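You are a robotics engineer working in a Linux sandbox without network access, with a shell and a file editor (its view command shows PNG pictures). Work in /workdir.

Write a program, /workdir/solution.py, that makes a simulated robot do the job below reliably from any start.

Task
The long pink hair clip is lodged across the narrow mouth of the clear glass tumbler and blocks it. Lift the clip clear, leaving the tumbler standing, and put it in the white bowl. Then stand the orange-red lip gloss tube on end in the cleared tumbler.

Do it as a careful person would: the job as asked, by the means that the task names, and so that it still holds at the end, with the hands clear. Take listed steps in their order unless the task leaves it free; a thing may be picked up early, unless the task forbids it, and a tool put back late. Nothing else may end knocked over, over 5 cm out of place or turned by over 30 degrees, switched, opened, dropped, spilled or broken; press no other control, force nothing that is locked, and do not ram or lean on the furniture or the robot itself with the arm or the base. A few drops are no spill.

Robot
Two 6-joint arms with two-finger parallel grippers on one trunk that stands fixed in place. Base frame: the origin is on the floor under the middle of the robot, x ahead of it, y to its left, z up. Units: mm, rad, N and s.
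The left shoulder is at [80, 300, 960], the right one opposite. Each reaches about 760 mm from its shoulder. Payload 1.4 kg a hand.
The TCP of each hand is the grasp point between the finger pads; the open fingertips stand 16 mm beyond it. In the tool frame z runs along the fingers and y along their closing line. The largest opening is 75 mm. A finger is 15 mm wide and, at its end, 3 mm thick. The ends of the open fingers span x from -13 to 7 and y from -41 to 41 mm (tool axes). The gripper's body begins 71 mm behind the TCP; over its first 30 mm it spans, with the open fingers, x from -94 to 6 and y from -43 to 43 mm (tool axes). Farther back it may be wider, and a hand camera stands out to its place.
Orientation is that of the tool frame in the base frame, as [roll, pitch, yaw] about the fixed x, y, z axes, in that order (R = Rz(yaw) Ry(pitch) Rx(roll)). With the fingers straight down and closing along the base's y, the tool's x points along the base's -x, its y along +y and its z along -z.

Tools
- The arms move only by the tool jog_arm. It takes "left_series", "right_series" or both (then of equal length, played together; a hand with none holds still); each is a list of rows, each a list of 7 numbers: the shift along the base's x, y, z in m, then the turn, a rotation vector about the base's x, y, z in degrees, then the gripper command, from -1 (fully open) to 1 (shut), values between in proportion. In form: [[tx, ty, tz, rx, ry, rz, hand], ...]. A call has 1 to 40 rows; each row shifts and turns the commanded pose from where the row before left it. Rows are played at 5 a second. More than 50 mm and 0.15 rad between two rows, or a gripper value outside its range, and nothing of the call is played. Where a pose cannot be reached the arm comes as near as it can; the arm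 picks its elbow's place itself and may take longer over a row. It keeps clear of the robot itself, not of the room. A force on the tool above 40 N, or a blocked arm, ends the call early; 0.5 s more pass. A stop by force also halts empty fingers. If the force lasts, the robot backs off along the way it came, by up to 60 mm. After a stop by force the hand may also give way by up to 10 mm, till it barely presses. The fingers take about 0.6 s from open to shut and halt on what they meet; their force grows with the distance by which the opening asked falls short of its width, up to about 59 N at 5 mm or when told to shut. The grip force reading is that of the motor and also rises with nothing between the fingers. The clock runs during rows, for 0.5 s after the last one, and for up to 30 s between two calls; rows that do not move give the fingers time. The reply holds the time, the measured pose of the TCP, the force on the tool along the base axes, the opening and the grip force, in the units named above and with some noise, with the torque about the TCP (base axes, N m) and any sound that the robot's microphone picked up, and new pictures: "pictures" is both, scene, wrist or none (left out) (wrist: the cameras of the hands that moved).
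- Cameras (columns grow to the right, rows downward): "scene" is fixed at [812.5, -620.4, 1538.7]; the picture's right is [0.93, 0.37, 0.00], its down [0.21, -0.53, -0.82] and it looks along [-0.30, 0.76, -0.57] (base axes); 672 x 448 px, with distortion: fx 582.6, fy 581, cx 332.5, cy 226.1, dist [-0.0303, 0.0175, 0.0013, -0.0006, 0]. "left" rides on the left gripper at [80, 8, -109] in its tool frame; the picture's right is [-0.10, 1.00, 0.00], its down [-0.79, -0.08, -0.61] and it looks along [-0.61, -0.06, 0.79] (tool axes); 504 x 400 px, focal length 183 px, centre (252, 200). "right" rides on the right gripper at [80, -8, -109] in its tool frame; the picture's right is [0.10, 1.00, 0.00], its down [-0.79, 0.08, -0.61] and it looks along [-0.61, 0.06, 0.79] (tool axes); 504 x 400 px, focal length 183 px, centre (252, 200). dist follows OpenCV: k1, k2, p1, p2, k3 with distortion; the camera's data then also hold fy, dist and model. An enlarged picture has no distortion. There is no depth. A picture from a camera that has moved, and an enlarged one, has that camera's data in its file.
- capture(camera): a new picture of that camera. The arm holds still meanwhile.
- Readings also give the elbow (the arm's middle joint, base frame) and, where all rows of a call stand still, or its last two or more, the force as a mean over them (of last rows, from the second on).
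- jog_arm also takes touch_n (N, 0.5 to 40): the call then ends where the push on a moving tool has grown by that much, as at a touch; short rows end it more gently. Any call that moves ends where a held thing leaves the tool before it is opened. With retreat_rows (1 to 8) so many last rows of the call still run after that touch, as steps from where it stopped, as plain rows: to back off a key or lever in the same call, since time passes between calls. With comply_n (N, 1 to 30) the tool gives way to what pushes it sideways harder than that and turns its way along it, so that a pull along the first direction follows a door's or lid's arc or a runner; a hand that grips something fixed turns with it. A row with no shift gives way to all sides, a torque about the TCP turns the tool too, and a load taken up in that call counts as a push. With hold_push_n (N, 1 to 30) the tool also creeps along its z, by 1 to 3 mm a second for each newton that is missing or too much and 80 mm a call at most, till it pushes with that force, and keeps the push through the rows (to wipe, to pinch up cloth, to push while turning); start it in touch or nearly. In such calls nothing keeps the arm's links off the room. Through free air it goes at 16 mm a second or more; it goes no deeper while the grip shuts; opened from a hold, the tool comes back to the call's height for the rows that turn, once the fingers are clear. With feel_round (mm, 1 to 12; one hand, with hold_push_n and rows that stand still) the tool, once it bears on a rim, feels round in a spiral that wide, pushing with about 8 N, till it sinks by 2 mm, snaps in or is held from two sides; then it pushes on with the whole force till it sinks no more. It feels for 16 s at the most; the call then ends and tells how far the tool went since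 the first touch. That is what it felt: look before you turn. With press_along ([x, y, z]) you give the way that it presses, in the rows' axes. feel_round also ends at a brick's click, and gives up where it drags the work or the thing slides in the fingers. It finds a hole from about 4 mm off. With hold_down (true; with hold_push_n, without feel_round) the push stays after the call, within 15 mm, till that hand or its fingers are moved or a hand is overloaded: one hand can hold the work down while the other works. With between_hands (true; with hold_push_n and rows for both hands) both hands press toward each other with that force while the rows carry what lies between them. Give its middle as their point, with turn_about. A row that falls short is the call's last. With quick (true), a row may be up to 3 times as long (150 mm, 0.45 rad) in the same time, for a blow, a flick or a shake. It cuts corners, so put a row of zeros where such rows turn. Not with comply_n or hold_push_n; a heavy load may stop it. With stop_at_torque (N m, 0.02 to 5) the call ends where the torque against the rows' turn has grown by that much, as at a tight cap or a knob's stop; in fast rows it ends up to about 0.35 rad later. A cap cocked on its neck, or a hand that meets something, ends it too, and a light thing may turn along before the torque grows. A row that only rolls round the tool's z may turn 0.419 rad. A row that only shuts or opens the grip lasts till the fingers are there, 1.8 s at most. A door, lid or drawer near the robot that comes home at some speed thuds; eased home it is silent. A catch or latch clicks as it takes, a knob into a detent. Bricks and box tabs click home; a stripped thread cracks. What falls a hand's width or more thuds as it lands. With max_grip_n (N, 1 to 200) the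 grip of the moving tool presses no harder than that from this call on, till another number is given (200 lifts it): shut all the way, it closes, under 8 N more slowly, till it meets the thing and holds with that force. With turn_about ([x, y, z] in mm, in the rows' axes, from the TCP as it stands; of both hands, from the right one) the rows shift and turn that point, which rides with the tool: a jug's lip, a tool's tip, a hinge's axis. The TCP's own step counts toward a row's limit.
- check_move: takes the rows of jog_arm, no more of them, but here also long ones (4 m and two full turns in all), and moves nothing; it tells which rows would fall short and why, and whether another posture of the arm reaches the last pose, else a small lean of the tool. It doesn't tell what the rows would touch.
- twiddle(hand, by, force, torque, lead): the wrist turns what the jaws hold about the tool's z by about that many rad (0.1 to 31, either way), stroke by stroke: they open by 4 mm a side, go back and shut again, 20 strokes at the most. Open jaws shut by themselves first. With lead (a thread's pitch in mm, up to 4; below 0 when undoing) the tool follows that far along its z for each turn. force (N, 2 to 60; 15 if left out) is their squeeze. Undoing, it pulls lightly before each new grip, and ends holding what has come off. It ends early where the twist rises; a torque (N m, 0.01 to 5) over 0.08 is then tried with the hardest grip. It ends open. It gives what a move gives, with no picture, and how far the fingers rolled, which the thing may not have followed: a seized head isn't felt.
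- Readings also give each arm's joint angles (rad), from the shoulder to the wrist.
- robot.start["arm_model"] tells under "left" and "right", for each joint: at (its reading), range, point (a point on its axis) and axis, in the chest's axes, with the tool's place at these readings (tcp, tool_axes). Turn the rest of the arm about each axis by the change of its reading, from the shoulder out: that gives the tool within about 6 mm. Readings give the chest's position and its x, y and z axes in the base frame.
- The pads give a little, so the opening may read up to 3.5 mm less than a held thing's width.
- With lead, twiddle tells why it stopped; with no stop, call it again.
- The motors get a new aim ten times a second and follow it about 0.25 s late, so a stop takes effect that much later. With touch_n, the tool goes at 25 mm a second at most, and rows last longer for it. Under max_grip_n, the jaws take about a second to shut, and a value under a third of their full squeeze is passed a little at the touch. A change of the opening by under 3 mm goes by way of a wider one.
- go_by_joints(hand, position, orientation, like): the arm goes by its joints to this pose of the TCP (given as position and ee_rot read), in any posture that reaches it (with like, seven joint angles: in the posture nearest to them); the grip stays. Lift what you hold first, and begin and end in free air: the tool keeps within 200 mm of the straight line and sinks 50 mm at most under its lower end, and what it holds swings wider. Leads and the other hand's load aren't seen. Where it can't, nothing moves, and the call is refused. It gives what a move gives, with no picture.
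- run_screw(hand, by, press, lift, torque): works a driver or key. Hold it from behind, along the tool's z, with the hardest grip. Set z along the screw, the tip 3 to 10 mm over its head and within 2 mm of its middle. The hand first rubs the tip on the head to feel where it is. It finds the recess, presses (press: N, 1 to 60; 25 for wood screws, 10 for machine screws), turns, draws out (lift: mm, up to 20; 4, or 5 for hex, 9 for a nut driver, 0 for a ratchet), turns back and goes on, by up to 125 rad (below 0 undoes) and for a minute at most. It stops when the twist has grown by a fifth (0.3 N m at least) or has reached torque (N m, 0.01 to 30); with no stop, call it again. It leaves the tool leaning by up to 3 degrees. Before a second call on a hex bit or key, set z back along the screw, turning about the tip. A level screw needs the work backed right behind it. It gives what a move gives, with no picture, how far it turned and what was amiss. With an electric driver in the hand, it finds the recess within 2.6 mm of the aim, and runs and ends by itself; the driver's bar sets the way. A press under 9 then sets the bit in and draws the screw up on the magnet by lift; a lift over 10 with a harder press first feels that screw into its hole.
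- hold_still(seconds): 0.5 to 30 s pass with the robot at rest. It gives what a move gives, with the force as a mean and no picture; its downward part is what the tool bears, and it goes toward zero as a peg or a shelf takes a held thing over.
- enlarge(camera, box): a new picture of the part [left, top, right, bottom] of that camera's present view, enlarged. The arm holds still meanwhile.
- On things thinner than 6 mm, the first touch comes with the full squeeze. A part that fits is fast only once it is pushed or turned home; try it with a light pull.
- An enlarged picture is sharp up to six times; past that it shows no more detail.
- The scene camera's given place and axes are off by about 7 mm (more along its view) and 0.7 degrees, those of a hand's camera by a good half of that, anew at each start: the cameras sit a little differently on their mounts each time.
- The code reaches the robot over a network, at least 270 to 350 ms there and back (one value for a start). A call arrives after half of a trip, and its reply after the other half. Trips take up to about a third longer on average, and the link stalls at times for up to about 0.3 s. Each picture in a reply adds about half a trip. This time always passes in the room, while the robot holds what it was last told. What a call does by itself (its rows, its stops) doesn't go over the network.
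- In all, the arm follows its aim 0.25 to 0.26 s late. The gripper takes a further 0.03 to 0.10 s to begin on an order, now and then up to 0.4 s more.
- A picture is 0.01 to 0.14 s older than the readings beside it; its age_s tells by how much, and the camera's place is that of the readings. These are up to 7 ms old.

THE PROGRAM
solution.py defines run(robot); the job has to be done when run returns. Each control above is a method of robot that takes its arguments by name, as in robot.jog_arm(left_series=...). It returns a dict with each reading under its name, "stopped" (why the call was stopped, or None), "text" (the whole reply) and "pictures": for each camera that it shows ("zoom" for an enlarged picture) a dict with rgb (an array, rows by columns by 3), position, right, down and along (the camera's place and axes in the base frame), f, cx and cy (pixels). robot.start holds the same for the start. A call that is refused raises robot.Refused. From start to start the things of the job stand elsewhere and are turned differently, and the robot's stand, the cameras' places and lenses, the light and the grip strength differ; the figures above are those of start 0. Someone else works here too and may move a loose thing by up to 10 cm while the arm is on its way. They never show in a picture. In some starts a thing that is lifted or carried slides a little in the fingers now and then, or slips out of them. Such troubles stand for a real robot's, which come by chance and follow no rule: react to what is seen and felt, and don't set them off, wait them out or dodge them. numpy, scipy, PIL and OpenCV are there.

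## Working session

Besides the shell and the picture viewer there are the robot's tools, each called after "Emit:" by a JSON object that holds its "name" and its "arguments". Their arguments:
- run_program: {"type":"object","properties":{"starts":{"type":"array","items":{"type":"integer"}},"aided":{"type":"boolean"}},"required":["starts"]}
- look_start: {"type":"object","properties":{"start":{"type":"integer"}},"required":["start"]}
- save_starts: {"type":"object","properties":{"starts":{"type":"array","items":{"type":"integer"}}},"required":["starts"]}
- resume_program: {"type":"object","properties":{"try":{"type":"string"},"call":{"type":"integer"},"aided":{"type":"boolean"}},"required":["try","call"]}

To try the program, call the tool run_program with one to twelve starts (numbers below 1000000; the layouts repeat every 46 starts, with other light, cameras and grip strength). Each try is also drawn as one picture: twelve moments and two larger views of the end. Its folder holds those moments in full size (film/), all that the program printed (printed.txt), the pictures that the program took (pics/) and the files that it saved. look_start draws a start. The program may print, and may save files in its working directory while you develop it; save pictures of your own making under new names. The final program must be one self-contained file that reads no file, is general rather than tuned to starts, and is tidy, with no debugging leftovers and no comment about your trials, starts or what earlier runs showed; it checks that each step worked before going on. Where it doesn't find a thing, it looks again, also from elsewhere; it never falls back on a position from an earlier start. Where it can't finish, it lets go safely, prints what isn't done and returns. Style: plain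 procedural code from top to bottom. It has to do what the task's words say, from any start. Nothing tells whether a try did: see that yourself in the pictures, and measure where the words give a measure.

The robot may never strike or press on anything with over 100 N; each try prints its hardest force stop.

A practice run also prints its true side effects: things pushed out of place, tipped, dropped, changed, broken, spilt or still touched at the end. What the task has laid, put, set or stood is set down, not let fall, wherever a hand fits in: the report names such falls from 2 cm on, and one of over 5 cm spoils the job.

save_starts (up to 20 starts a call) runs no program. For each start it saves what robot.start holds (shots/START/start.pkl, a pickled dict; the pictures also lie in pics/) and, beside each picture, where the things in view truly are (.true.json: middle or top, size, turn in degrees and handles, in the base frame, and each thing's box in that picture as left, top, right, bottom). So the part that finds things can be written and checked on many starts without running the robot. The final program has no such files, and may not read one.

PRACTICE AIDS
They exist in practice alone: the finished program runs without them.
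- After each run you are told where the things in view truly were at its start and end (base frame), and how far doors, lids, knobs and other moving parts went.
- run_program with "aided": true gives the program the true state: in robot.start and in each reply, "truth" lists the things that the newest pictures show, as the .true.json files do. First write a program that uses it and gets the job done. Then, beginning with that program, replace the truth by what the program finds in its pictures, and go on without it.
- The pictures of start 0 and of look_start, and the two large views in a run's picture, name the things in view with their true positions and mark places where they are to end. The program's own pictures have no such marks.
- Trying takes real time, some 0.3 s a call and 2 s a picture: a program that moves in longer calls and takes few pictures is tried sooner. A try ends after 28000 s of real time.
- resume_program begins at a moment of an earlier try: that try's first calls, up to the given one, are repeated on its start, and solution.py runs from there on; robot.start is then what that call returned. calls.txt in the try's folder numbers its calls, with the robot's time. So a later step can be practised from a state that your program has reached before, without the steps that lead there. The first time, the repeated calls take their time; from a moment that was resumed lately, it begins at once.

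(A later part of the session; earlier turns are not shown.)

```bash
cd /workdir && wc -l src/*.py && cat src/10_head.py src/20_geom.py src/30_vision.py
```

```text
   22 src/10_head.py
  104 src/20_geom.py
  289 src/30_vision.py
   68 src/35_search.py
  254 src/40_arm.py
  162 src/50_look.py
  207 src/55_find.py
  231 src/60_plan.py
  322 src/70_act.py
 1659 total
"""Lift the hair clip off the tumbler, lay it in the bowl, stand the lip gloss in the tumbler.

Poses are 4 x 4 matrices in the base frame, in mm. The pose of a thing has its origin in the
middle of its underside; z points up through it, and y runs along the clip.
"""
import itertools

import cv2
import numpy as np
from scipy.spatial import KDTree
from scipy.spatial.transform import Rotation

COUNTER = 820.0
WORK_AREA = ((440.0, 920.0), (-330.0, 560.0))
UP = np.array([0.0, 0.0, 1.0])

TUMBLER_RADIUS, TUMBLER_HEIGHT, TUMBLER_FLOOR = 38.3, 92.0, 12.0
BOWL_RADIUS, BOWL_HEIGHT, BOWL_FLOOR = 51.5, 46.0, 5.0
TUBE_RADIUS, TUBE_LENGTH, TUBE_FOOT = 14.0, 118.0, 22.0
GOALS = {"clip": "bowl", "tube": "tumbler"}


# ---------------------------------------------------------------- geometry

def make_pose(position=(0, 0, 0), rotation=np.eye(3)):
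    position, rotation = np.asarray(position, float), np.asarray(rotation, float)
    pose = np.zeros(np.broadcast_shapes(position.shape[:-1], rotation.shape[:-2]) + (4, 4))
    pose[..., :3, :3], pose[..., :3, 3], pose[..., 3, 3] = rotation, position, 1.0
    return pose


def turn(axes, degrees):
    """Rotation matrix or matrices from Euler angles."""
    return Rotation.from_euler(axes, degrees, degrees=True).as_matrix()


def twist(degrees):
    """Rotation matrix or matrices from a rotation vector."""
    return Rotation.from_rotvec(degrees, degrees=True).as_matrix()


def place(pose, points):
    """Points given in a pose's own frame, in the frame around it."""
    points = np.asarray(points, float)
    if points.ndim == 1:
        return pose[..., :3, :3] @ points + pose[..., :3, 3]
    return points @ np.swapaxes(pose[..., :3, :3], -1, -2) + pose[..., None, :3, 3]


def shifted(pose, shift):
    return make_pose(pose[..., :3, 3] + shift, pose[..., :3, :3])


def nudged(pose, change, pivot=(0, 0, 0)):
    """The pose shifted by change[:3] and turned by change[3:6] about one of its own points."""
    rotation = twist(change[3:6]) @ pose[:3, :3]
    return make_pose(place(pose, pivot) + change[:3] - rotation @ pivot, rotation)


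def difference(start, end):
    """Shift (mm) and rotation vector (degrees) that lead from one pose to the other."""
    spin = Rotation.from_matrix(end[:3, :3] @ start[:3, :3].T).as_rotvec(degrees=True)
    return end[:3, 3] - start[:3, 3], spin


def length(vector):
    return np.linalg.norm(vector, axis=-1)


def lean(pose):
    """Angle between a pose's z and the vertical, in degrees."""
    return np.degrees(np.arccos(np.clip(pose[..., 2, 2], -1, 1)))


def grid(*values):
    """All combinations of the values, one to a row."""
    return np.stack(np.meshgrid(*values, indexing="ij"), -1).reshape(-1, len(values)).astype(float)


def circle(radius, height, count=32):
    angle = np.arange(count) * 2 * np.pi / count
    return np.column_stack([radius * np.cos(angle), radius * np.sin(angle), np.full(count, height)])


def arch(side, rise, opened, count=13):
    """Middle line of one of the clip's two combs, from the hinge to the free end."""
    t = np.linspace(0, 1, count)
    line = np.column_stack([np.full(count, side), -88 * t, rise * np.sin(np.pi * t)])
    return line @ turn("x", -opened).T + (0, 43.6, 6)


def comb(line, radius=4.8):
    """Points round a comb's back and down its teeth to the plate."""
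    along = np.gradient(line, axis=0)
    normal = np.cross(along / length(along)[:, None], (1, 0, 0))
    rings = [line + c[0] * np.array([1, 0, 0]) + c[1] * normal for c in circle(radius, 0, 10)]
    return np.vstack(rings + [[(line[0, 0], -38, 2), (line[0, 0], 38, 2)]])


def finger(levels, across=(0, 1), through=(0, 1)):
    """Points of the finger on the tool's +y side, its pad at y = 0, at these values of z."""
    stations = (-62, -50, -37, -20, -10, 0, 10, 15.5)
    thickness = np.interp(levels, stations, (24, 22, 17.7, 10.6, 7.5, 5, 3, 2.2))
    edge = np.interp(levels, stations, (-93, -62, -48, -35, -26, -17.5, -8.5, -3.5))
    return np.array([(7 + a * (e - 7), b * t, z) for z, t, e in zip(levels, thickness, edge)
                     for a in across for b in through])


def finger_pair(points, opening):
    """Both fingers' points in the tool frame, for one opening or for many."""
    points = points + np.multiply.outer(opening, [[0, 0.5, 0]])
    return np.concatenate([points, points * (1, -1, 1)], -2)


# What the cameras see of each thing, as convex parts, and the middle of that.
OUTLINES = {
    "clip": [grid((-10.9, 10.9), np.linspace(-45.7, 45.7, 19), (0.3, 2.3)),
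             comb(arch(-4.6, 7.9, 0.0)), comb(arch(4.6, 18.8, 10.5))],
    "tube": [np.vstack([circle(r, z) for r, z in ((12.9, TUBE_FOOT), (13.65, 110), (13.5, 113),
                                                  (12, 115.5), (8.5, 117.2), (5, TUBE_LENGTH))])],
    "bowl": [circle(BOWL_RADIUS, BOWL_HEIGHT - 0.5, 64)],
    "tumbler": [circle(TUMBLER_RADIUS, TUMBLER_HEIGHT - 1, 64)],
}
MIDDLES = {"clip": (0, 0, 14), "tube": (0, 0, 70), "bowl": (0, 0, 45.5), "tumbler": (0, 0, 91)}


# ---------------------------------------------------------------- pictures

def camera_pose(picture):
    axes = np.column_stack([picture["right"], picture["down"], picture["along"]])
    return make_pose(picture["position"], Rotation.from_matrix(axes).as_matrix())


def make_camera(picture, pose=None):
    height, width = picture["rgb"].shape[:2]
    return {"pose": camera_pose(picture) if pose is None else pose,
            "focal": np.array([picture["f"], picture.get("fy", picture["f"])], float),
            "centre": np.array([picture["cx"], picture["cy"]], float) - 0.5,
            "dist": np.asarray(picture.get("dist", np.zeros(5)), float),
            "size": np.array([width, height])}


def project(camera, points):
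    """Pixel of each point."""
    local = (np.asarray(points, float) - camera["pose"][:3, 3]) @ camera["pose"][:3, :3]
    flat = local[..., :2] / np.maximum(local[..., 2:], 5.0)
    if camera["dist"].any():
        r2 = np.minimum((flat ** 2).sum(-1, keepdims=True), 1.5)
        flat = flat * (1 + camera["dist"][0] * r2 + camera["dist"][1] * r2 ** 2)
    return flat * camera["focal"] + camera["centre"]


def back_project(camera, pixel, height):
    """The point at the given height that shows at a pixel."""
    flat = (np.asarray(pixel, float) - camera["centre"]) / camera["focal"]
    r2 = flat @ flat
    flat = flat / (1 + camera["dist"][0] * r2 + camera["dist"][1] * r2 ** 2)
    ray, eye = camera["pose"][:3, :3] @ (*flat, 1.0), camera["pose"][:3, 3]
    return eye + ray * (eye[2] - height) / max(-ray[2], 1e-3)


def in_picture(camera, points):
    pixels = project(camera, points)
    ahead = (points - camera["pose"][:3, 3]) @ camera["pose"][:3, 2] > 10
    return ahead & np.all((pixels >= 0) & (pixels <= camera["size"] - 1), axis=-1)


def pixels_per_mm(camera, point):
    return camera["focal"][0] / max((point - camera["pose"][:3, 3]) @ camera["pose"][:3, 2], 30.0)


def sample(image, pixels):
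    pixels = np.asarray(pixels, np.float32)
    rows = pixels.reshape(pixels.shape[0], -1, 2)
    values = cv2.remap(image, rows, None, cv2.INTER_LINEAR, borderMode=cv2.BORDER_REPLICATE)
    return values.reshape(pixels.shape[:-1] + image.shape[2:])


def make_view(picture, pose, greys):
    """A camera with its picture as hue, saturation and value, the counter being grey of value 1.

    greys gathers the colours in which this camera has shown the counter so far.
    """
    view = make_camera(picture, pose)
    rgb = cv2.GaussianBlur(np.asarray(picture["rgb"], np.float32), (0, 0), 0.8)
    spots = grid(np.arange(520, 900, 6), np.arange(-300, 500, 6), [COUNTER])
    spots = spots[in_picture(view, spots) & (length(spots - pose[:3, 3]) < 2.5 * (pose[2, 3] - COUNTER))]
    colours = sample(rgb, project(view, spots)) if len(spots) > 200 else rgb[::8, ::8].reshape(-1, 3)
    colours = colours[(np.ptp(colours, axis=1) < 0.27 * colours.max(1)) & (colours.max(1) > 72)]
    grey = np.median(colours, 0) if len(colours) > 20 else np.full(3, 100.0)
    if len(spots) > 200 and len(colours) > 100:
        greys.append(grey)
    rgb = (rgb / np.mean(greys or [grey], 0)).astype(np.float32)
    hue, saturation, value = cv2.split(cv2.cvtColor(rgb, cv2.COLOR_RGB2HSV))
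    view.update(hue=(hue + 180) % 360 - 180, saturation=saturation, value=value, colour=rgb,
                covered=np.zeros(hue.shape, np.uint8))
    view["rgb"] = picture["rgb"]  # DEBUG
    return view


def disc(radius):
    size = 2 * max(1, int(round(radius))) + 1
    return cv2.getStructuringElement(cv2.MORPH_ELLIPSE, (size, size))


def colour_mask(view, name):
    hue, saturation, value = view["hue"], view["saturation"], view["value"]
    if name == "tube":
        mask = (hue > -3) & (hue < 34) & (saturation > 0.5) & (value > 0.3)
    else:
        mask = (hue > -11) & (hue < 20) & (saturation > 0.21) & (value > 0.3)
        mask &= saturation < np.where(value > 0.9, 0.56, 0.7)
    return mask.astype(np.uint8)


def silhouette(view, parts, pose):
    mask = np.zeros(view["size"][::-1], np.uint8)
    for part in parts:
        pixels = np.clip(project(view, place(pose, part)), -4000, 4000)
        cv2.fillConvexPoly(mask, cv2.convexHull(np.round(pixels).astype(np.int32)), 1)
    return mask


def outline_distance(view, parts, pose, pixels):
    """How far each pixel lies outside the outline of the parts; negative inside."""
    nearest = np.full(len(pixels), np.inf)
    for part in parts:
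        corners = project(view, place(pose, part))
        hull = corners[cv2.convexHull(corners.astype(np.float32), returnPoints=False).ravel()]
        edge = np.roll(hull, -1, 0) - hull
        normal = edge[:, ::-1] * (1, -1) / (length(edge)[:, None] + 1e-9)
        nearest = np.minimum(nearest, (pixels @ normal.T - (hull * normal).sum(1)).max(1))
    return nearest


def fit(misfit, spread, start=0.0, scales=(6, 4, 2.5, 1.5, 1, 0.7, 0.7, 0.7, 0.7)):
    """Robust least squares: the values, each within about its spread, that make misfit small."""
    spread = np.asarray(spread, float)
    values = np.zeros(len(spread)) + start
    for scale in scales:
        miss = misfit(values)
        slope = np.column_stack([(misfit(values + step) - miss) / 0.05
                                 for step in np.eye(len(spread)) * 0.05])
        weight = 60 / len(miss) / (scale ** 2 + miss ** 2) / (1 + (miss / (3 * scale)) ** 2)
        normal = slope.T @ (slope * weight[:, None]) + np.diag(spread ** -2)
        values = values - np.linalg.solve(normal, slope.T @ (weight * miss) + values / spread ** 2)
    return values


def mask_edge(view, mask, hidden):
    """Pixels along the outer edge of a mask, without those at the border and the hidden ones."""
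    contours = cv2.findContours(mask, cv2.RETR_EXTERNAL, cv2.CHAIN_APPROX_NONE)[0]
    pixels = np.vstack([np.zeros((0, 2), int)] + [contour[:, 0] for contour in contours])
    inside = np.all((pixels > 1) & (pixels < view["size"] - 2), axis=1)
    return pixels[inside & (hidden[pixels[:, 1], pixels[:, 0]] == 0)]


def thinned(pixels, count):
    return pixels[::max(1, len(pixels) // count)]


def distance_from(mask):
    return cv2.distanceTransform((mask == 0).astype(np.uint8), cv2.DIST_L2, 5)


def coloured_patch(view, name, pose, slack):
    """The thing's colour within slack mm of where the thing is expected.

    Gives its mask, the mask of what is too dark to tell, and the pixels of its sharp outer edge.
    """
    scale = pixels_per_mm(view, place(pose, MIDDLES[name]))
    beyond = distance_from(silhouette(view, OUTLINES[name], pose)) > slack * scale
    mask = cv2.morphologyEx(colour_mask(view, name), cv2.MORPH_OPEN, disc(0.4 * scale))
    mask = cv2.morphologyEx(mask * ~beyond, cv2.MORPH_CLOSE, disc(1.5 * scale))
    mask = cv2.morphologyEx(mask, cv2.MORPH_OPEN, disc(1.2 * scale))
    if mask.any():
        labels = cv2.connectedComponents((distance_from(mask) < 8 * scale).astype(np.uint8))[1]
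        cluster = labels == np.bincount(labels[mask > 0]).argmax()
        mask, beyond = mask * cluster, beyond | (distance_from(~cluster) > 10.5 * scale)
    dark = ((view["value"] < 0.5) & (mask == 0)).astype(np.uint8)
    dark = cv2.morphologyEx(dark, cv2.MORPH_OPEN, disc(1.3 * scale))
    dark = cv2.dilate(dark, disc(1 + 0.8 * scale))
    contrast = cv2.morphologyEx(view["colour"], cv2.MORPH_GRADIENT, disc(1 + 0.4 * scale))
    unsure = dark | cv2.dilate(beyond.astype(np.uint8), disc(1)) | (length(contrast) < 0.22)
    return mask, dark, mask_edge(view, mask, unsure)


def ring_normals(pixels):
    tangent = np.roll(pixels, -1, 0) - np.roll(pixels, 1, 0)
    normal = tangent[:, ::-1] * (1, -1) / (length(tangent)[:, None] + 1e-9)
    return normal * np.sign(((pixels - pixels.mean(0)) * normal).sum())


def rim_edge(view, name, pose, slack, height_known):
    """Pixels on the bowl's pale rim or the tumbler's dark one within slack mm, and its middle."""
    middle, eye = place(pose, MIDDLES[name]), view["pose"][:3, 3]
    full_scale = pixels_per_mm(view, middle)
    shrink = min(1.0, 1.6 / full_scale)
    scale = full_scale * shrink
    image = cv2.resize(view["colour"].min(2), None, fx=shrink, fy=shrink, interpolation=cv2.INTER_AREA)
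    image = cv2.GaussianBlur(np.log(image + 0.25), (0, 0), 0.65 * scale)

    def derivative(dx, dy):
        return cv2.Sobel(image, cv2.CV_32F, dx, dy) * scale ** (dx + dy) / (8, 4)[dx + dy - 1]

    ways = circle(1, 0, 24)[:, :2]
    if name == "bowl":
        gx, gy = derivative(1, 0), derivative(0, 1)
        maps = [(-x * gx - y * gy - 0.5 * abs(y * gx - x * gy)) / 0.09 for x, y in ways]
    else:
        xx, xy, yy = derivative(2, 0), derivative(1, 1), derivative(0, 2)
        across = [x * x * xx + 2 * x * y * xy + y * y * yy for x, y in ways]
        maps = [(bend - abs(xx + yy - bend)) / 0.16 for bend in across]
    covered = cv2.dilate(cv2.resize(view["covered"], image.shape[::-1]), disc(scale))
    maps = [(np.clip(answer, 0, None) * (covered == 0)).astype(np.float32) for answer in maps]

    reach = int(slack * scale)
    lenient = [cv2.dilate(np.minimum(answer, 1), disc(1)) for answer in maps]
    sideways = np.cross(middle - eye, UP) / length(np.cross(middle - eye, UP))
    best = (-1, None)
    depths = 2 if height_known else int(np.clip(60 * slack / length(middle - eye), 4, 12))
    for farther, tipped in grid(np.arange(-depths, depths + 1) * 0.025,
                                (-2, 0, 2) if height_known else np.arange(-8, 9, 2)):
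        trial = nudged(pose, np.r_[farther * (middle - eye), tipped * sideways], MIDDLES[name])
        ring = (project(view, place(trial, OUTLINES[name][0])) + 0.5) * shrink - 0.5
        votes = np.zeros((2 * reach + 1, 2 * reach + 1), np.float32)
        for (u, v), way in zip(np.round(ring).astype(int) - reach,
                               (ring_normals(ring) @ ways.T).argmax(1)):
            part = lenient[way][max(v, 0):max(v + len(votes), 0), max(u, 0):max(u + len(votes), 0)]
            votes[max(-v, 0):, max(-u, 0):][:part.shape[0], :part.shape[1]] += part
        _, score, _, offset = cv2.minMaxLoc(cv2.GaussianBlur(votes, (3, 3), 0))
        if score > best[0]:
            best = (score, ring + offset - reach)

    ring, found = best[1], []
    steps = np.linspace(-2, 2, 21) * scale
    for pixel, normal in zip(ring, ring_normals(ring)):
        line = pixel + steps[:, None] * normal
        band = line[:, None] + np.linspace(-1, 1, 5)[:, None] * scale * normal[::-1] * (1, -1)
        answer = sample(maps[(ways @ normal).argmax()], band).mean(1)
        if answer.max() > 0.45 and np.all((pixel > 2) & (pixel < np.array(image.shape[::-1]) - 3)):
            found.append((line[answer.argmax()] + 0.5) / shrink - 0.5)
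    return np.reshape(found, (-1, 2)), (ring.mean(0) + 0.5) / shrink - 0.5


def centroid(mask):
    moments = cv2.moments(mask, True)
    return np.array([moments["m10"], moments["m01"]]) / max(moments["m00"], 1)


def match_once(view, name, guesses, slack, spread):
    """Fit a thing to a picture from each guess. Gives the best pose and how well it fits, 0 to 1."""
    parts, middle = OUTLINES[name], MIDDLES[name]
    scale = pixels_per_mm(view, place(guesses[0], middle))
    coloured = name in GOALS
    spread = np.array([*spread, 0.3 if coloured else 0.05])
    if coloured:
        mask, dark, edge = coloured_patch(view, name, guesses[0], slack)
    else:
        edge, rim_middle = rim_edge(view, name, guesses[0], slack, spread[2] < 2)
    if len(edge) < 20:
        debug_match(view, name, guesses[0], edge, 0)  # DEBUG
        return guesses[0], 0.0
    edge_tree = KDTree(edge)
    tolerance = scale * max(1, length(guesses[0][:3, 3] - view["pose"][:3, 3]) / 950)

    def centred(guess):
        if coloured:
            offset = centroid(mask) - centroid(silhouette(view, parts, guess) * (1 - dark))
        else:
            offset = rim_middle - project(view, place(guess, parts[0])).mean(0)
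        aim = project(view, place(guess, middle)) + offset
        return fit(lambda change: (project(view, place(guess, middle) + change[:3]) - aim) / scale,
                   spread, scales=(30, 10, 3))

    def agreement(pose):
        if not coloured:
            misses = outline_distance(view, parts, pose, edge) / tolerance
            return np.exp(-0.5 * misses ** 2).sum() / len(parts[0])
        shape = silhouette(view, parts, pose)
        misses = edge_tree.query(mask_edge(view, shape, dark))[0] / (1.2 * tolerance)
        shown = (shape > 0) & (dark == 0)
        filled = mask[shown].sum() / (shown.sum() + 1)
        return np.exp(-0.5 * misses ** 2).sum() / max(len(misses), 90 * scale) * min(1, filled / 0.6)

    def refine(guess, start, count, **options):
        def misfit(change):
            pose = nudged(guess, change, middle)
            return outline_distance(view, parts, pose, thinned(edge, count)) / scale - change[6]

        change = fit(misfit, spread, start, **options)
        far_fetched = 0.002 * ((change / spread)[:6] ** 2).sum()
        return agreement(nudged(guess, change, middle)) - far_fetched, guess, change

    trials = [(guess, centred(guess)) for guess in guesses] + [(guesses[0], 0.0)] * coloured
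    if len(trials) > 3:
        rough = [refine(*trial, 90, scales=(6, 4, 2.5, 1.5, 1)) for trial in trials]
        trials = [result[1:] for result in sorted(rough, key=lambda result: -result[0])[:3]]
    quality, guess, change = max((refine(*trial, 260) for trial in trials), key=lambda result: result[0])
    debug_match(view, name, nudged(guess, change, middle), thinned(edge, 260), quality)  # DEBUG
    return nudged(guess, change, middle), float(quality)


def match(view, name, guesses, slack, spread):
    """Like match_once, but a rim that fits only in part is sought again from there."""
    pose, quality = match_once(view, name, guesses, slack, spread)
    while name not in GOALS and spread[2] >= 2 and 0.25 < quality < 0.85:
        again = match_once(view, name, [pose], min(slack, 28), spread)
        if again[1] < quality + 0.04:
            break
        pose, quality = again
    DBG["q"] = quality  # DEBUG
    return pose, quality
```

```bash
cd /workdir && cat src/35_search.py src/40_arm.py
```

```text
def match_fingers(view, tool, opening):
    """The hand camera's pose in the tool frame, from the outline of the dark fingers, and the fit."""
    mount = np.linalg.inv(tool) @ view["pose"]
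    view = dict(view, pose=mount)
    parts = [half for levels in ((15.5, 0), (8, -12), (-4, -22), (-16, -50))
             for half in np.split(finger_pair(finger(levels), opening), 2)]
    scale = pixels_per_mm(view, np.zeros(3))
    inside = silhouette(view, parts, np.eye(4))
    level = 0.6 * np.median(view["value"][inside > 0]) + 0.4 * np.median(view["value"][inside == 0])
    mask = (cv2.GaussianBlur(view["value"], (0, 0), 0.4 * scale) < level).astype(np.uint8)
    mask = cv2.morphologyEx(mask, cv2.MORPH_OPEN, disc(0.7 * scale))
    beyond = distance_from(silhouette(view, parts[:6], np.eye(4))) > 9 * scale
    pixels = thinned(mask_edge(view, mask, beyond), 400)
    if len(pixels) < 60:
        return mount, 0.0

    def misfit(change):
        moved = dict(view, pose=nudged(mount, change))
        return outline_distance(moved, parts, np.eye(4), pixels) / scale - change[6]

    change = fit(misfit, (3, 3, 3, 0.3, 0.3, 0.3, 0.15))
    quality = float(np.exp(-0.5 * misfit(change) ** 2).mean())
    debug_match(dict(view, pose=nudged(mount, change)), "fingers", np.eye(4), pixels, quality, parts)  # DEBUG
    return nudged(mount, change), quality


def in_work_area(point):
    return all(low < value < high for value, (low, high) in zip(point, WORK_AREA))


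def coloured_spots(view, name, height):
    """Points at the given height where a blob of the thing's colour and size shows, best first."""
    mask = cv2.morphologyEx(colour_mask(view, name), cv2.MORPH_CLOSE, disc(1))
    mask = cv2.morphologyEx(mask, cv2.MORPH_OPEN, disc(1))
    count, labels, stats, middles = cv2.connectedComponentsWithStats(mask)
    spots = []
    for label in range(1, count):
        point = back_project(view, middles[label], height)
        area = stats[label, cv2.CC_STAT_AREA] / pixels_per_mm(view, point) ** 2
        if in_work_area(point) and 250 < area < 6000:
            hue, saturation, value = (np.median(view[key][labels == label])
                                      for key in ("hue", "saturation", "value"))
            odd = (abs(np.log(area / 2000)) + abs(hue - 6) / 10 + 2 * max(0, 0.9 - value)
                   + abs(saturation - (0.74 if name == "tube" else 0.33)) / 0.15)
            spots.append((odd, point))
    return [point for odd, point in sorted(spots, key=lambda spot: spot[0]) if odd < 3.5]


def pale_round_spots(view, count=3):
    """Points at the height of the bowl's rim where a pale disc of its size shows, best first."""
    pitch = 2.0
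    xs, ys = (np.arange(low - 60, high + 60, pitch) for low, high in WORK_AREA)
    points = grid(xs, ys, [COUNTER + BOWL_HEIGHT]).reshape(len(xs), len(ys), 3)
    image = np.log(sample(view["colour"].min(2), project(view, points)) + 0.25)
    image = cv2.GaussianBlur(image, (3, 3), 0)
    shown = in_picture(view, points)
    votes = np.zeros(image.shape)
    for way in circle(1 / pitch, 0, 40)[:, :2]:
        inner, outer = (np.roll(image, -np.round(way * (BOWL_RADIUS + out)).astype(int), (0, 1))
                        for out in (-2, 5))
        votes += np.clip(inner - outer, -0.15, 0.15) * shown
    spots = []
    for _ in range(count):
        spots.append(points[np.unravel_index(votes.argmax(), votes.shape)])
        votes[length(points - spots[-1]) < 45] = -np.inf
    return [spot for spot in spots if in_work_area(spot)]


# ---------------------------------------------------------------- the arms

SIDES = {"left": 1.0, "right": -1.0}
OTHER = {"left": "right", "right": "left"}
SHOULDER_AHEAD, UPPER_ARM, FOREARM, WRIST = 20.0, 264.0, 252.3, 74.0
WRIST_IN_TOOL = (-44.0, 0.0, -166.4)
FINGERS_DOWN = np.diag([-1.0, 1.0, -1.0])
WIDEST = 75.0


def arm_base(hand):
    return np.array([60.0, 300.0 * SIDES[hand], 960.0])


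def bearing(hand, point):
    """Direction of a point from the arm's base, in degrees."""
    x, y = np.asarray(point)[:2] - arm_base(hand)[:2]
    return np.degrees(np.arctan2(y, x))


def pointing(heading, tilt):
    """Tool rotation with the fingers leaning from straight down by tilt, toward the heading."""
    return turn("ZY", np.stack(np.broadcast_arrays(heading, -np.asarray(tilt)), -1)) @ FINGERS_DOWN


def joints_for(hand, pose):
    """Swing, upper arm's rise, elbow's bend, wrist's pitch, wrist's yaw and roll, in degrees."""
    x, y, height = np.moveaxis(place(pose, WRIST_IN_TOOL) - arm_base(hand), -1, 0)
    swing = np.arctan2(y, x)
    out = np.stack([np.cos(swing), np.sin(swing), 0 * swing], -1)
    tool_x, tool_z = pose[..., :3, 0], pose[..., :3, 2]
    pitch = np.arctan2(tool_z[..., 2], (tool_z * out).sum(-1))
    yaw = np.arcsin(np.clip((tool_z * np.cross(UP, out)).sum(-1), -1, 1))
    under = out * np.sin(pitch)[..., None] - UP * np.cos(pitch)[..., None]
    roll = np.arctan2((np.cross(under, tool_x) * tool_z).sum(-1), (under * tool_x).sum(-1))
    ahead = np.hypot(x, y) - SHOULDER_AHEAD - WRIST * np.cos(pitch)
    above = height - WRIST * np.sin(pitch)
    cosine = (ahead ** 2 + above ** 2 - UPPER_ARM ** 2 - FOREARM ** 2) / (2 * UPPER_ARM * FOREARM)
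    bend = np.arccos(np.clip(cosine, -1, 1))
    rise = (np.arctan2(above, ahead)
            + np.arctan2(FOREARM * np.sin(bend), UPPER_ARM + FOREARM * np.cos(bend)))
    return np.degrees(np.stack([swing, rise, bend, rise - bend - pitch, yaw, roll], -1))


def pose_for(hand, joints):
    swing, rise, bend, wrist, yaw, roll = np.moveaxis(joints, -1, 0)
    slopes = np.radians([rise, rise - bend, rise - bend - wrist])
    ahead = SHOULDER_AHEAD + np.tensordot((UPPER_ARM, FOREARM, WRIST), np.cos(slopes), 1)
    above = np.tensordot((UPPER_ARM, FOREARM, WRIST), np.sin(slopes), 1)
    centre = np.stack([ahead * np.cos(np.radians(swing)), ahead * np.sin(np.radians(swing)), above], -1)
    rotation = pointing(swing, 90 + rise - bend - wrist) @ turn("XZ", np.stack([-yaw, roll], -1))
    return make_pose(arm_base(hand) + centre - rotation @ WRIST_IN_TOOL, rotation)


def short_of_stretch(joints, bend):
    """Joints for nearly the same pose, drawn in as far as it takes to keep this bend in the elbow."""
    return joints + max(bend - joints[2], 0) * np.array([0, 0.5, 1, -0.5, 0, 0])


def shortfall(value, wanted, least):
    """A cost: 0 from wanted upward, 1 at least, and infinite below that."""
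    return np.where(value < least, np.inf, np.clip((wanted - value) / (wanted - least), 0, 1) ** 2)


def strain(hand, poses):
    """A cost that grows as the poses bring the arm's joints near their ends."""
    _, rise, bend, wrist, yaw, roll = np.moveaxis(joints_for(hand, poses), -1, 0)
    return (2 * shortfall(bend, 34, 12) + shortfall(-bend, -135, -150) + shortfall(-rise, -115, -135)
            + shortfall(-abs(wrist - 13.8), -72, -84) + shortfall(-abs(yaw), -68, -82)
            + shortfall(-abs(roll), -100, -114))


def with_offsets(hand, poses, offsets):
    """The poses that the tool takes if the joints stand off by these degrees."""
    joints = joints_for(hand, poses)
    return pose_for(hand, joints + offsets) @ np.linalg.inv(pose_for(hand, joints)) @ poses


# ---------------------------------------------------------------- clearance

SLIDE = 18.0
FINGER_POINTS = np.vstack([finger((15.5, 11, 6, 1, -4, -10, -16), (0, 0.33, 0.67, 1)),
                           finger((-23, -31, -40, -50, -62), (0, 0.3, 1))])
# Balls (x, y, z, radius in the tool frame) round the gripper's body, its motors and its camera.
BODY_BALLS = np.vstack([grid((-6, -32, -58, -84), (-32, 0, 32), [-76], [15]),
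                        grid([-44], [0], (-105, -135, -165), [33]), [(-105, 0, -166, 45)],
                        grid((5, 25, 45, 65), [0], [-120], [11]), grid([86], (-7, 7), [-117], [17])])
SOLIDS = {
    "clip": np.vstack([OUTLINES["clip"][0][::2], OUTLINES["clip"][1][::3], OUTLINES["clip"][2][::2]]),
    "tube": np.vstack([circle(TUBE_RADIUS, z, 8) for z in np.linspace(0, TUBE_LENGTH, 12)]),
}
# Middle line of each vessel's wall as (radius, height), and half of its thickness.
WALLS = {
    "tumbler": (np.array([(0, TUMBLER_FLOOR - 1.7), (33.5, TUMBLER_FLOOR - 1.7),
                          (TUMBLER_RADIUS, TUMBLER_HEIGHT - 1.7)]), 1.7),
    "bowl": (np.array([(0, 3), (27, 3), (40, 16), (47.5, 31), (50, BOWL_HEIGHT - 2)]), 2.0),
    "tube": (np.array([(0, 8), (0, TUBE_LENGTH - 12)]), TUBE_RADIUS),
}


def distance_to(name, pose, points):
    """Distance of points from the surface of a thing."""
    local = (points - pose[:3, 3]) @ pose[:3, :3]
    if name == "clip":
        return length(np.maximum(abs(local - (0, 0, 18)) - (6, 41, 13), 0)) - 5
    line, half = WALLS[name]
    radius, height = np.hypot(local[..., 0], local[..., 1]), local[..., 2]
    nearest = np.inf
    for (r, z), (dr, dz) in zip(line, np.diff(line, axis=0)):
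        t = np.clip(((radius - r) * dr + (height - z) * dz) / (dr * dr + dz * dz), 0, 1)
        nearest = np.minimum(nearest, (radius - r - t * dr) ** 2 + (height - z - t * dz) ** 2)
    return np.sqrt(nearest) - half


def gap(job, points, without=(), radii=0.0):
    """Least distance of each set of points from the counter and the things on it."""
    nearest = points[..., 2] - COUNTER + (np.inf if "counter" in without else 0)
    for name, pose in job["things"].items():
        if name not in without:
            nearest = np.minimum(nearest, distance_to(name, pose, points))
    return (nearest - radii).min(-1)


def through_a_wall(job, points):
    """Whether each set of points reaches, below a vessel's rim, to both sides of its wall."""
    through = False
    for name in GOALS.values():
        (radii, heights), local = WALLS[name][0][1:].T, points - job["things"][name][:3, 3]
        below = local[..., 2] < heights[-1]
        inside = length(local[..., :2]) < np.interp(local[..., 2], heights, radii)
        through = through | (below & inside).any(-1) & (below & ~inside).any(-1)
    return through


def body_gap(job, poses):
    """Least distance of the hand behind its fingers from the counter and the things on it."""
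    return gap(job, place(poses, BODY_BALLS[:, :3]), radii=BODY_BALLS[:, 3])


def posture_cost(job, hand, poses):
    """A cost for poses that strain the arm, crowd the hand's body or swing it out to the wall."""
    cost = strain(hand, poses)
    fine = np.isfinite(cost)
    outmost = (place(poses[fine], BODY_BALLS[:, :3])[..., 1] * SIDES[hand] + BODY_BALLS[:, 3]).max(-1)
    cost[fine] += (3 * shortfall(body_gap(job, poses[fine]), 22, 6)
                   + 4 * shortfall(-outmost, -470, -590))
    return cost


def free_room(job, hand, poses):
    """Least distance from everything else of the hand and of what it holds, should that slide down."""
    points = finger_pair(FINGER_POINTS, job["reading"][hand + "_grip_width"])
    other_hand = place(tool_pose(job, OTHER[hand]), (-20, 0, -100))
    room = (length(place(poses, BODY_BALLS[:, :3]) - other_hand) - BODY_BALLS[:, 3]).min(-1) - 150
    room = np.minimum(room, np.minimum(body_gap(job, poses), gap(job, place(poses, points))))
    if job["held"][hand]:
        name, in_hand = job["held"][hand]
        for slide in (0, SLIDE):
            room = np.minimum(room, gap(job, place(poses @ in_hand, SOLIDS[name]) - UP * slide))
    return room


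# ---------------------------------------------------------------- moving

def read_pose(job, hand):
    reading = job["reading"]
    rotation = Rotation.from_euler("xyz", reading[hand + "_ee_rot"]).as_matrix()
    return make_pose(reading[hand + "_position"], rotation)


def tool_pose(job, hand):
    """The tool's pose: the reading, corrected by what the hand's camera has shown."""
    return with_offsets(hand, read_pose(job, hand), job["offsets"][hand])


def jog(job, hand, steps, **options):
    """Play steps of (mm, degrees) with the hand's present grip. False if the robot stopped them."""
    grip = float(np.clip(1 - 2 * job["opening"][hand] / WIDEST, -1, 1))
    rows = [[*(step[:3] / 1000).tolist(), *step[3:].tolist(), grip] for step in np.array(steps, float)]
    for first in range(0, len(rows), 40):
        job["reading"] = job["robot"].jog_arm(**{hand + "_series": rows[first:first + 40]}, **options)
        if job["reading"]["stopped"]:
            print(f"The {hand} arm was stopped: {job['reading']['stopped']}")
            return False
    return True


def set_opening(job, hand, opening, **options):
    job["opening"][hand] = opening
    return jog(job, hand, [np.zeros(6)], **options)


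def eased(start, end, pace):
    """Fractions of the way between two poses, slow at both ends, in steps of about pace mm."""
    shift, spin = difference(start, end)
    count = int(np.ceil(max(length(shift), 4 * length(spin), 0.1) / pace))
    return (1 - np.cos(np.pi * np.arange(1, count + 1) / count)) / 2


def glide(job, hand, goal, pace=12.0):
    """Go straight to a pose."""
    start, goal = tool_pose(job, hand), pose_for(hand, short_of_stretch(joints_for(hand, goal), 12))
    shares = np.diff(eased(start, goal, pace), prepend=0)
    return jog(job, hand, np.outer(shares, np.concatenate(difference(start, goal))))


def settle(job, hand, goal, within=1.5, tries=3):
    """Take out what the soft joints have left of the way."""
    for _ in range(tries):
        shift, spin = difference(tool_pose(job, hand), goal)
        if length(shift) < within and length(spin) < within:
            break
        if not glide(job, hand, goal, 6.0):
            return False
    return True


def route(hand, stations):
    """Poses along a way that leads through these sets of joint angles."""
    legs = [pose_for(hand, stations[0])[None]]
    for start, end in itertools.pairwise(stations):
        if abs(end - start).max() > 0.01:
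            count = int(np.ceil(abs((end - start) * (1, 1, 0.6, 0.5, 0.45, 0.4)).max() / 2.2)) + 1
            shares = (1 - np.cos(np.pi * np.arange(1, count + 1) / count)) / 2
            legs.append(pose_for(hand, start + np.outer(shares, end - start)))
    return np.concatenate(legs)


def travel(job, hand, goal):
    """Go to a pose, raising the arm on the way by as much as it takes to pass over everything."""
    start, end = joints_for(hand, tool_pose(job, hand)), short_of_stretch(joints_for(hand, goal), 20)
    ends = free_room(job, hand, pose_for(hand, np.array([start, end])))

    def raised(joints, degrees):
        return joints + (0, degrees, 0, np.clip(94 - joints[3], 0, degrees), 0, 0)

    best = (np.inf, None)
    for first, second in sorted(itertools.product((0, 4, 8, 13, 19), repeat=2), key=sum):
        if first + second >= best[0]:
            break
        poses = route(hand, [start, raised(start, first), raised(end, second), end])
        gone = [length(poses[:, :3, 3] - poses[index, :3, 3]) for index in (0, -1)]
        wanted = np.minimum(28, np.minimum(ends[0] + 0.2 * gone[0], ends[1] + 0.2 * gone[1]) - 2)
        cost = first + second + 4 * max(0, (wanted - free_room(job, hand, poses)).max())
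        if cost < best[0]:
            best = (cost, poses)
    steps = []
    for before, after in itertools.pairwise(with_offsets(hand, best[1], -job["offsets"][hand])):
        step = np.concatenate(difference(before, after))
        pieces = int(max(length(step[:3]) / 42, length(step[3:]) / 8)) + 1
        steps += [step / pieces] * pieces
    return jog(job, hand, steps)
```

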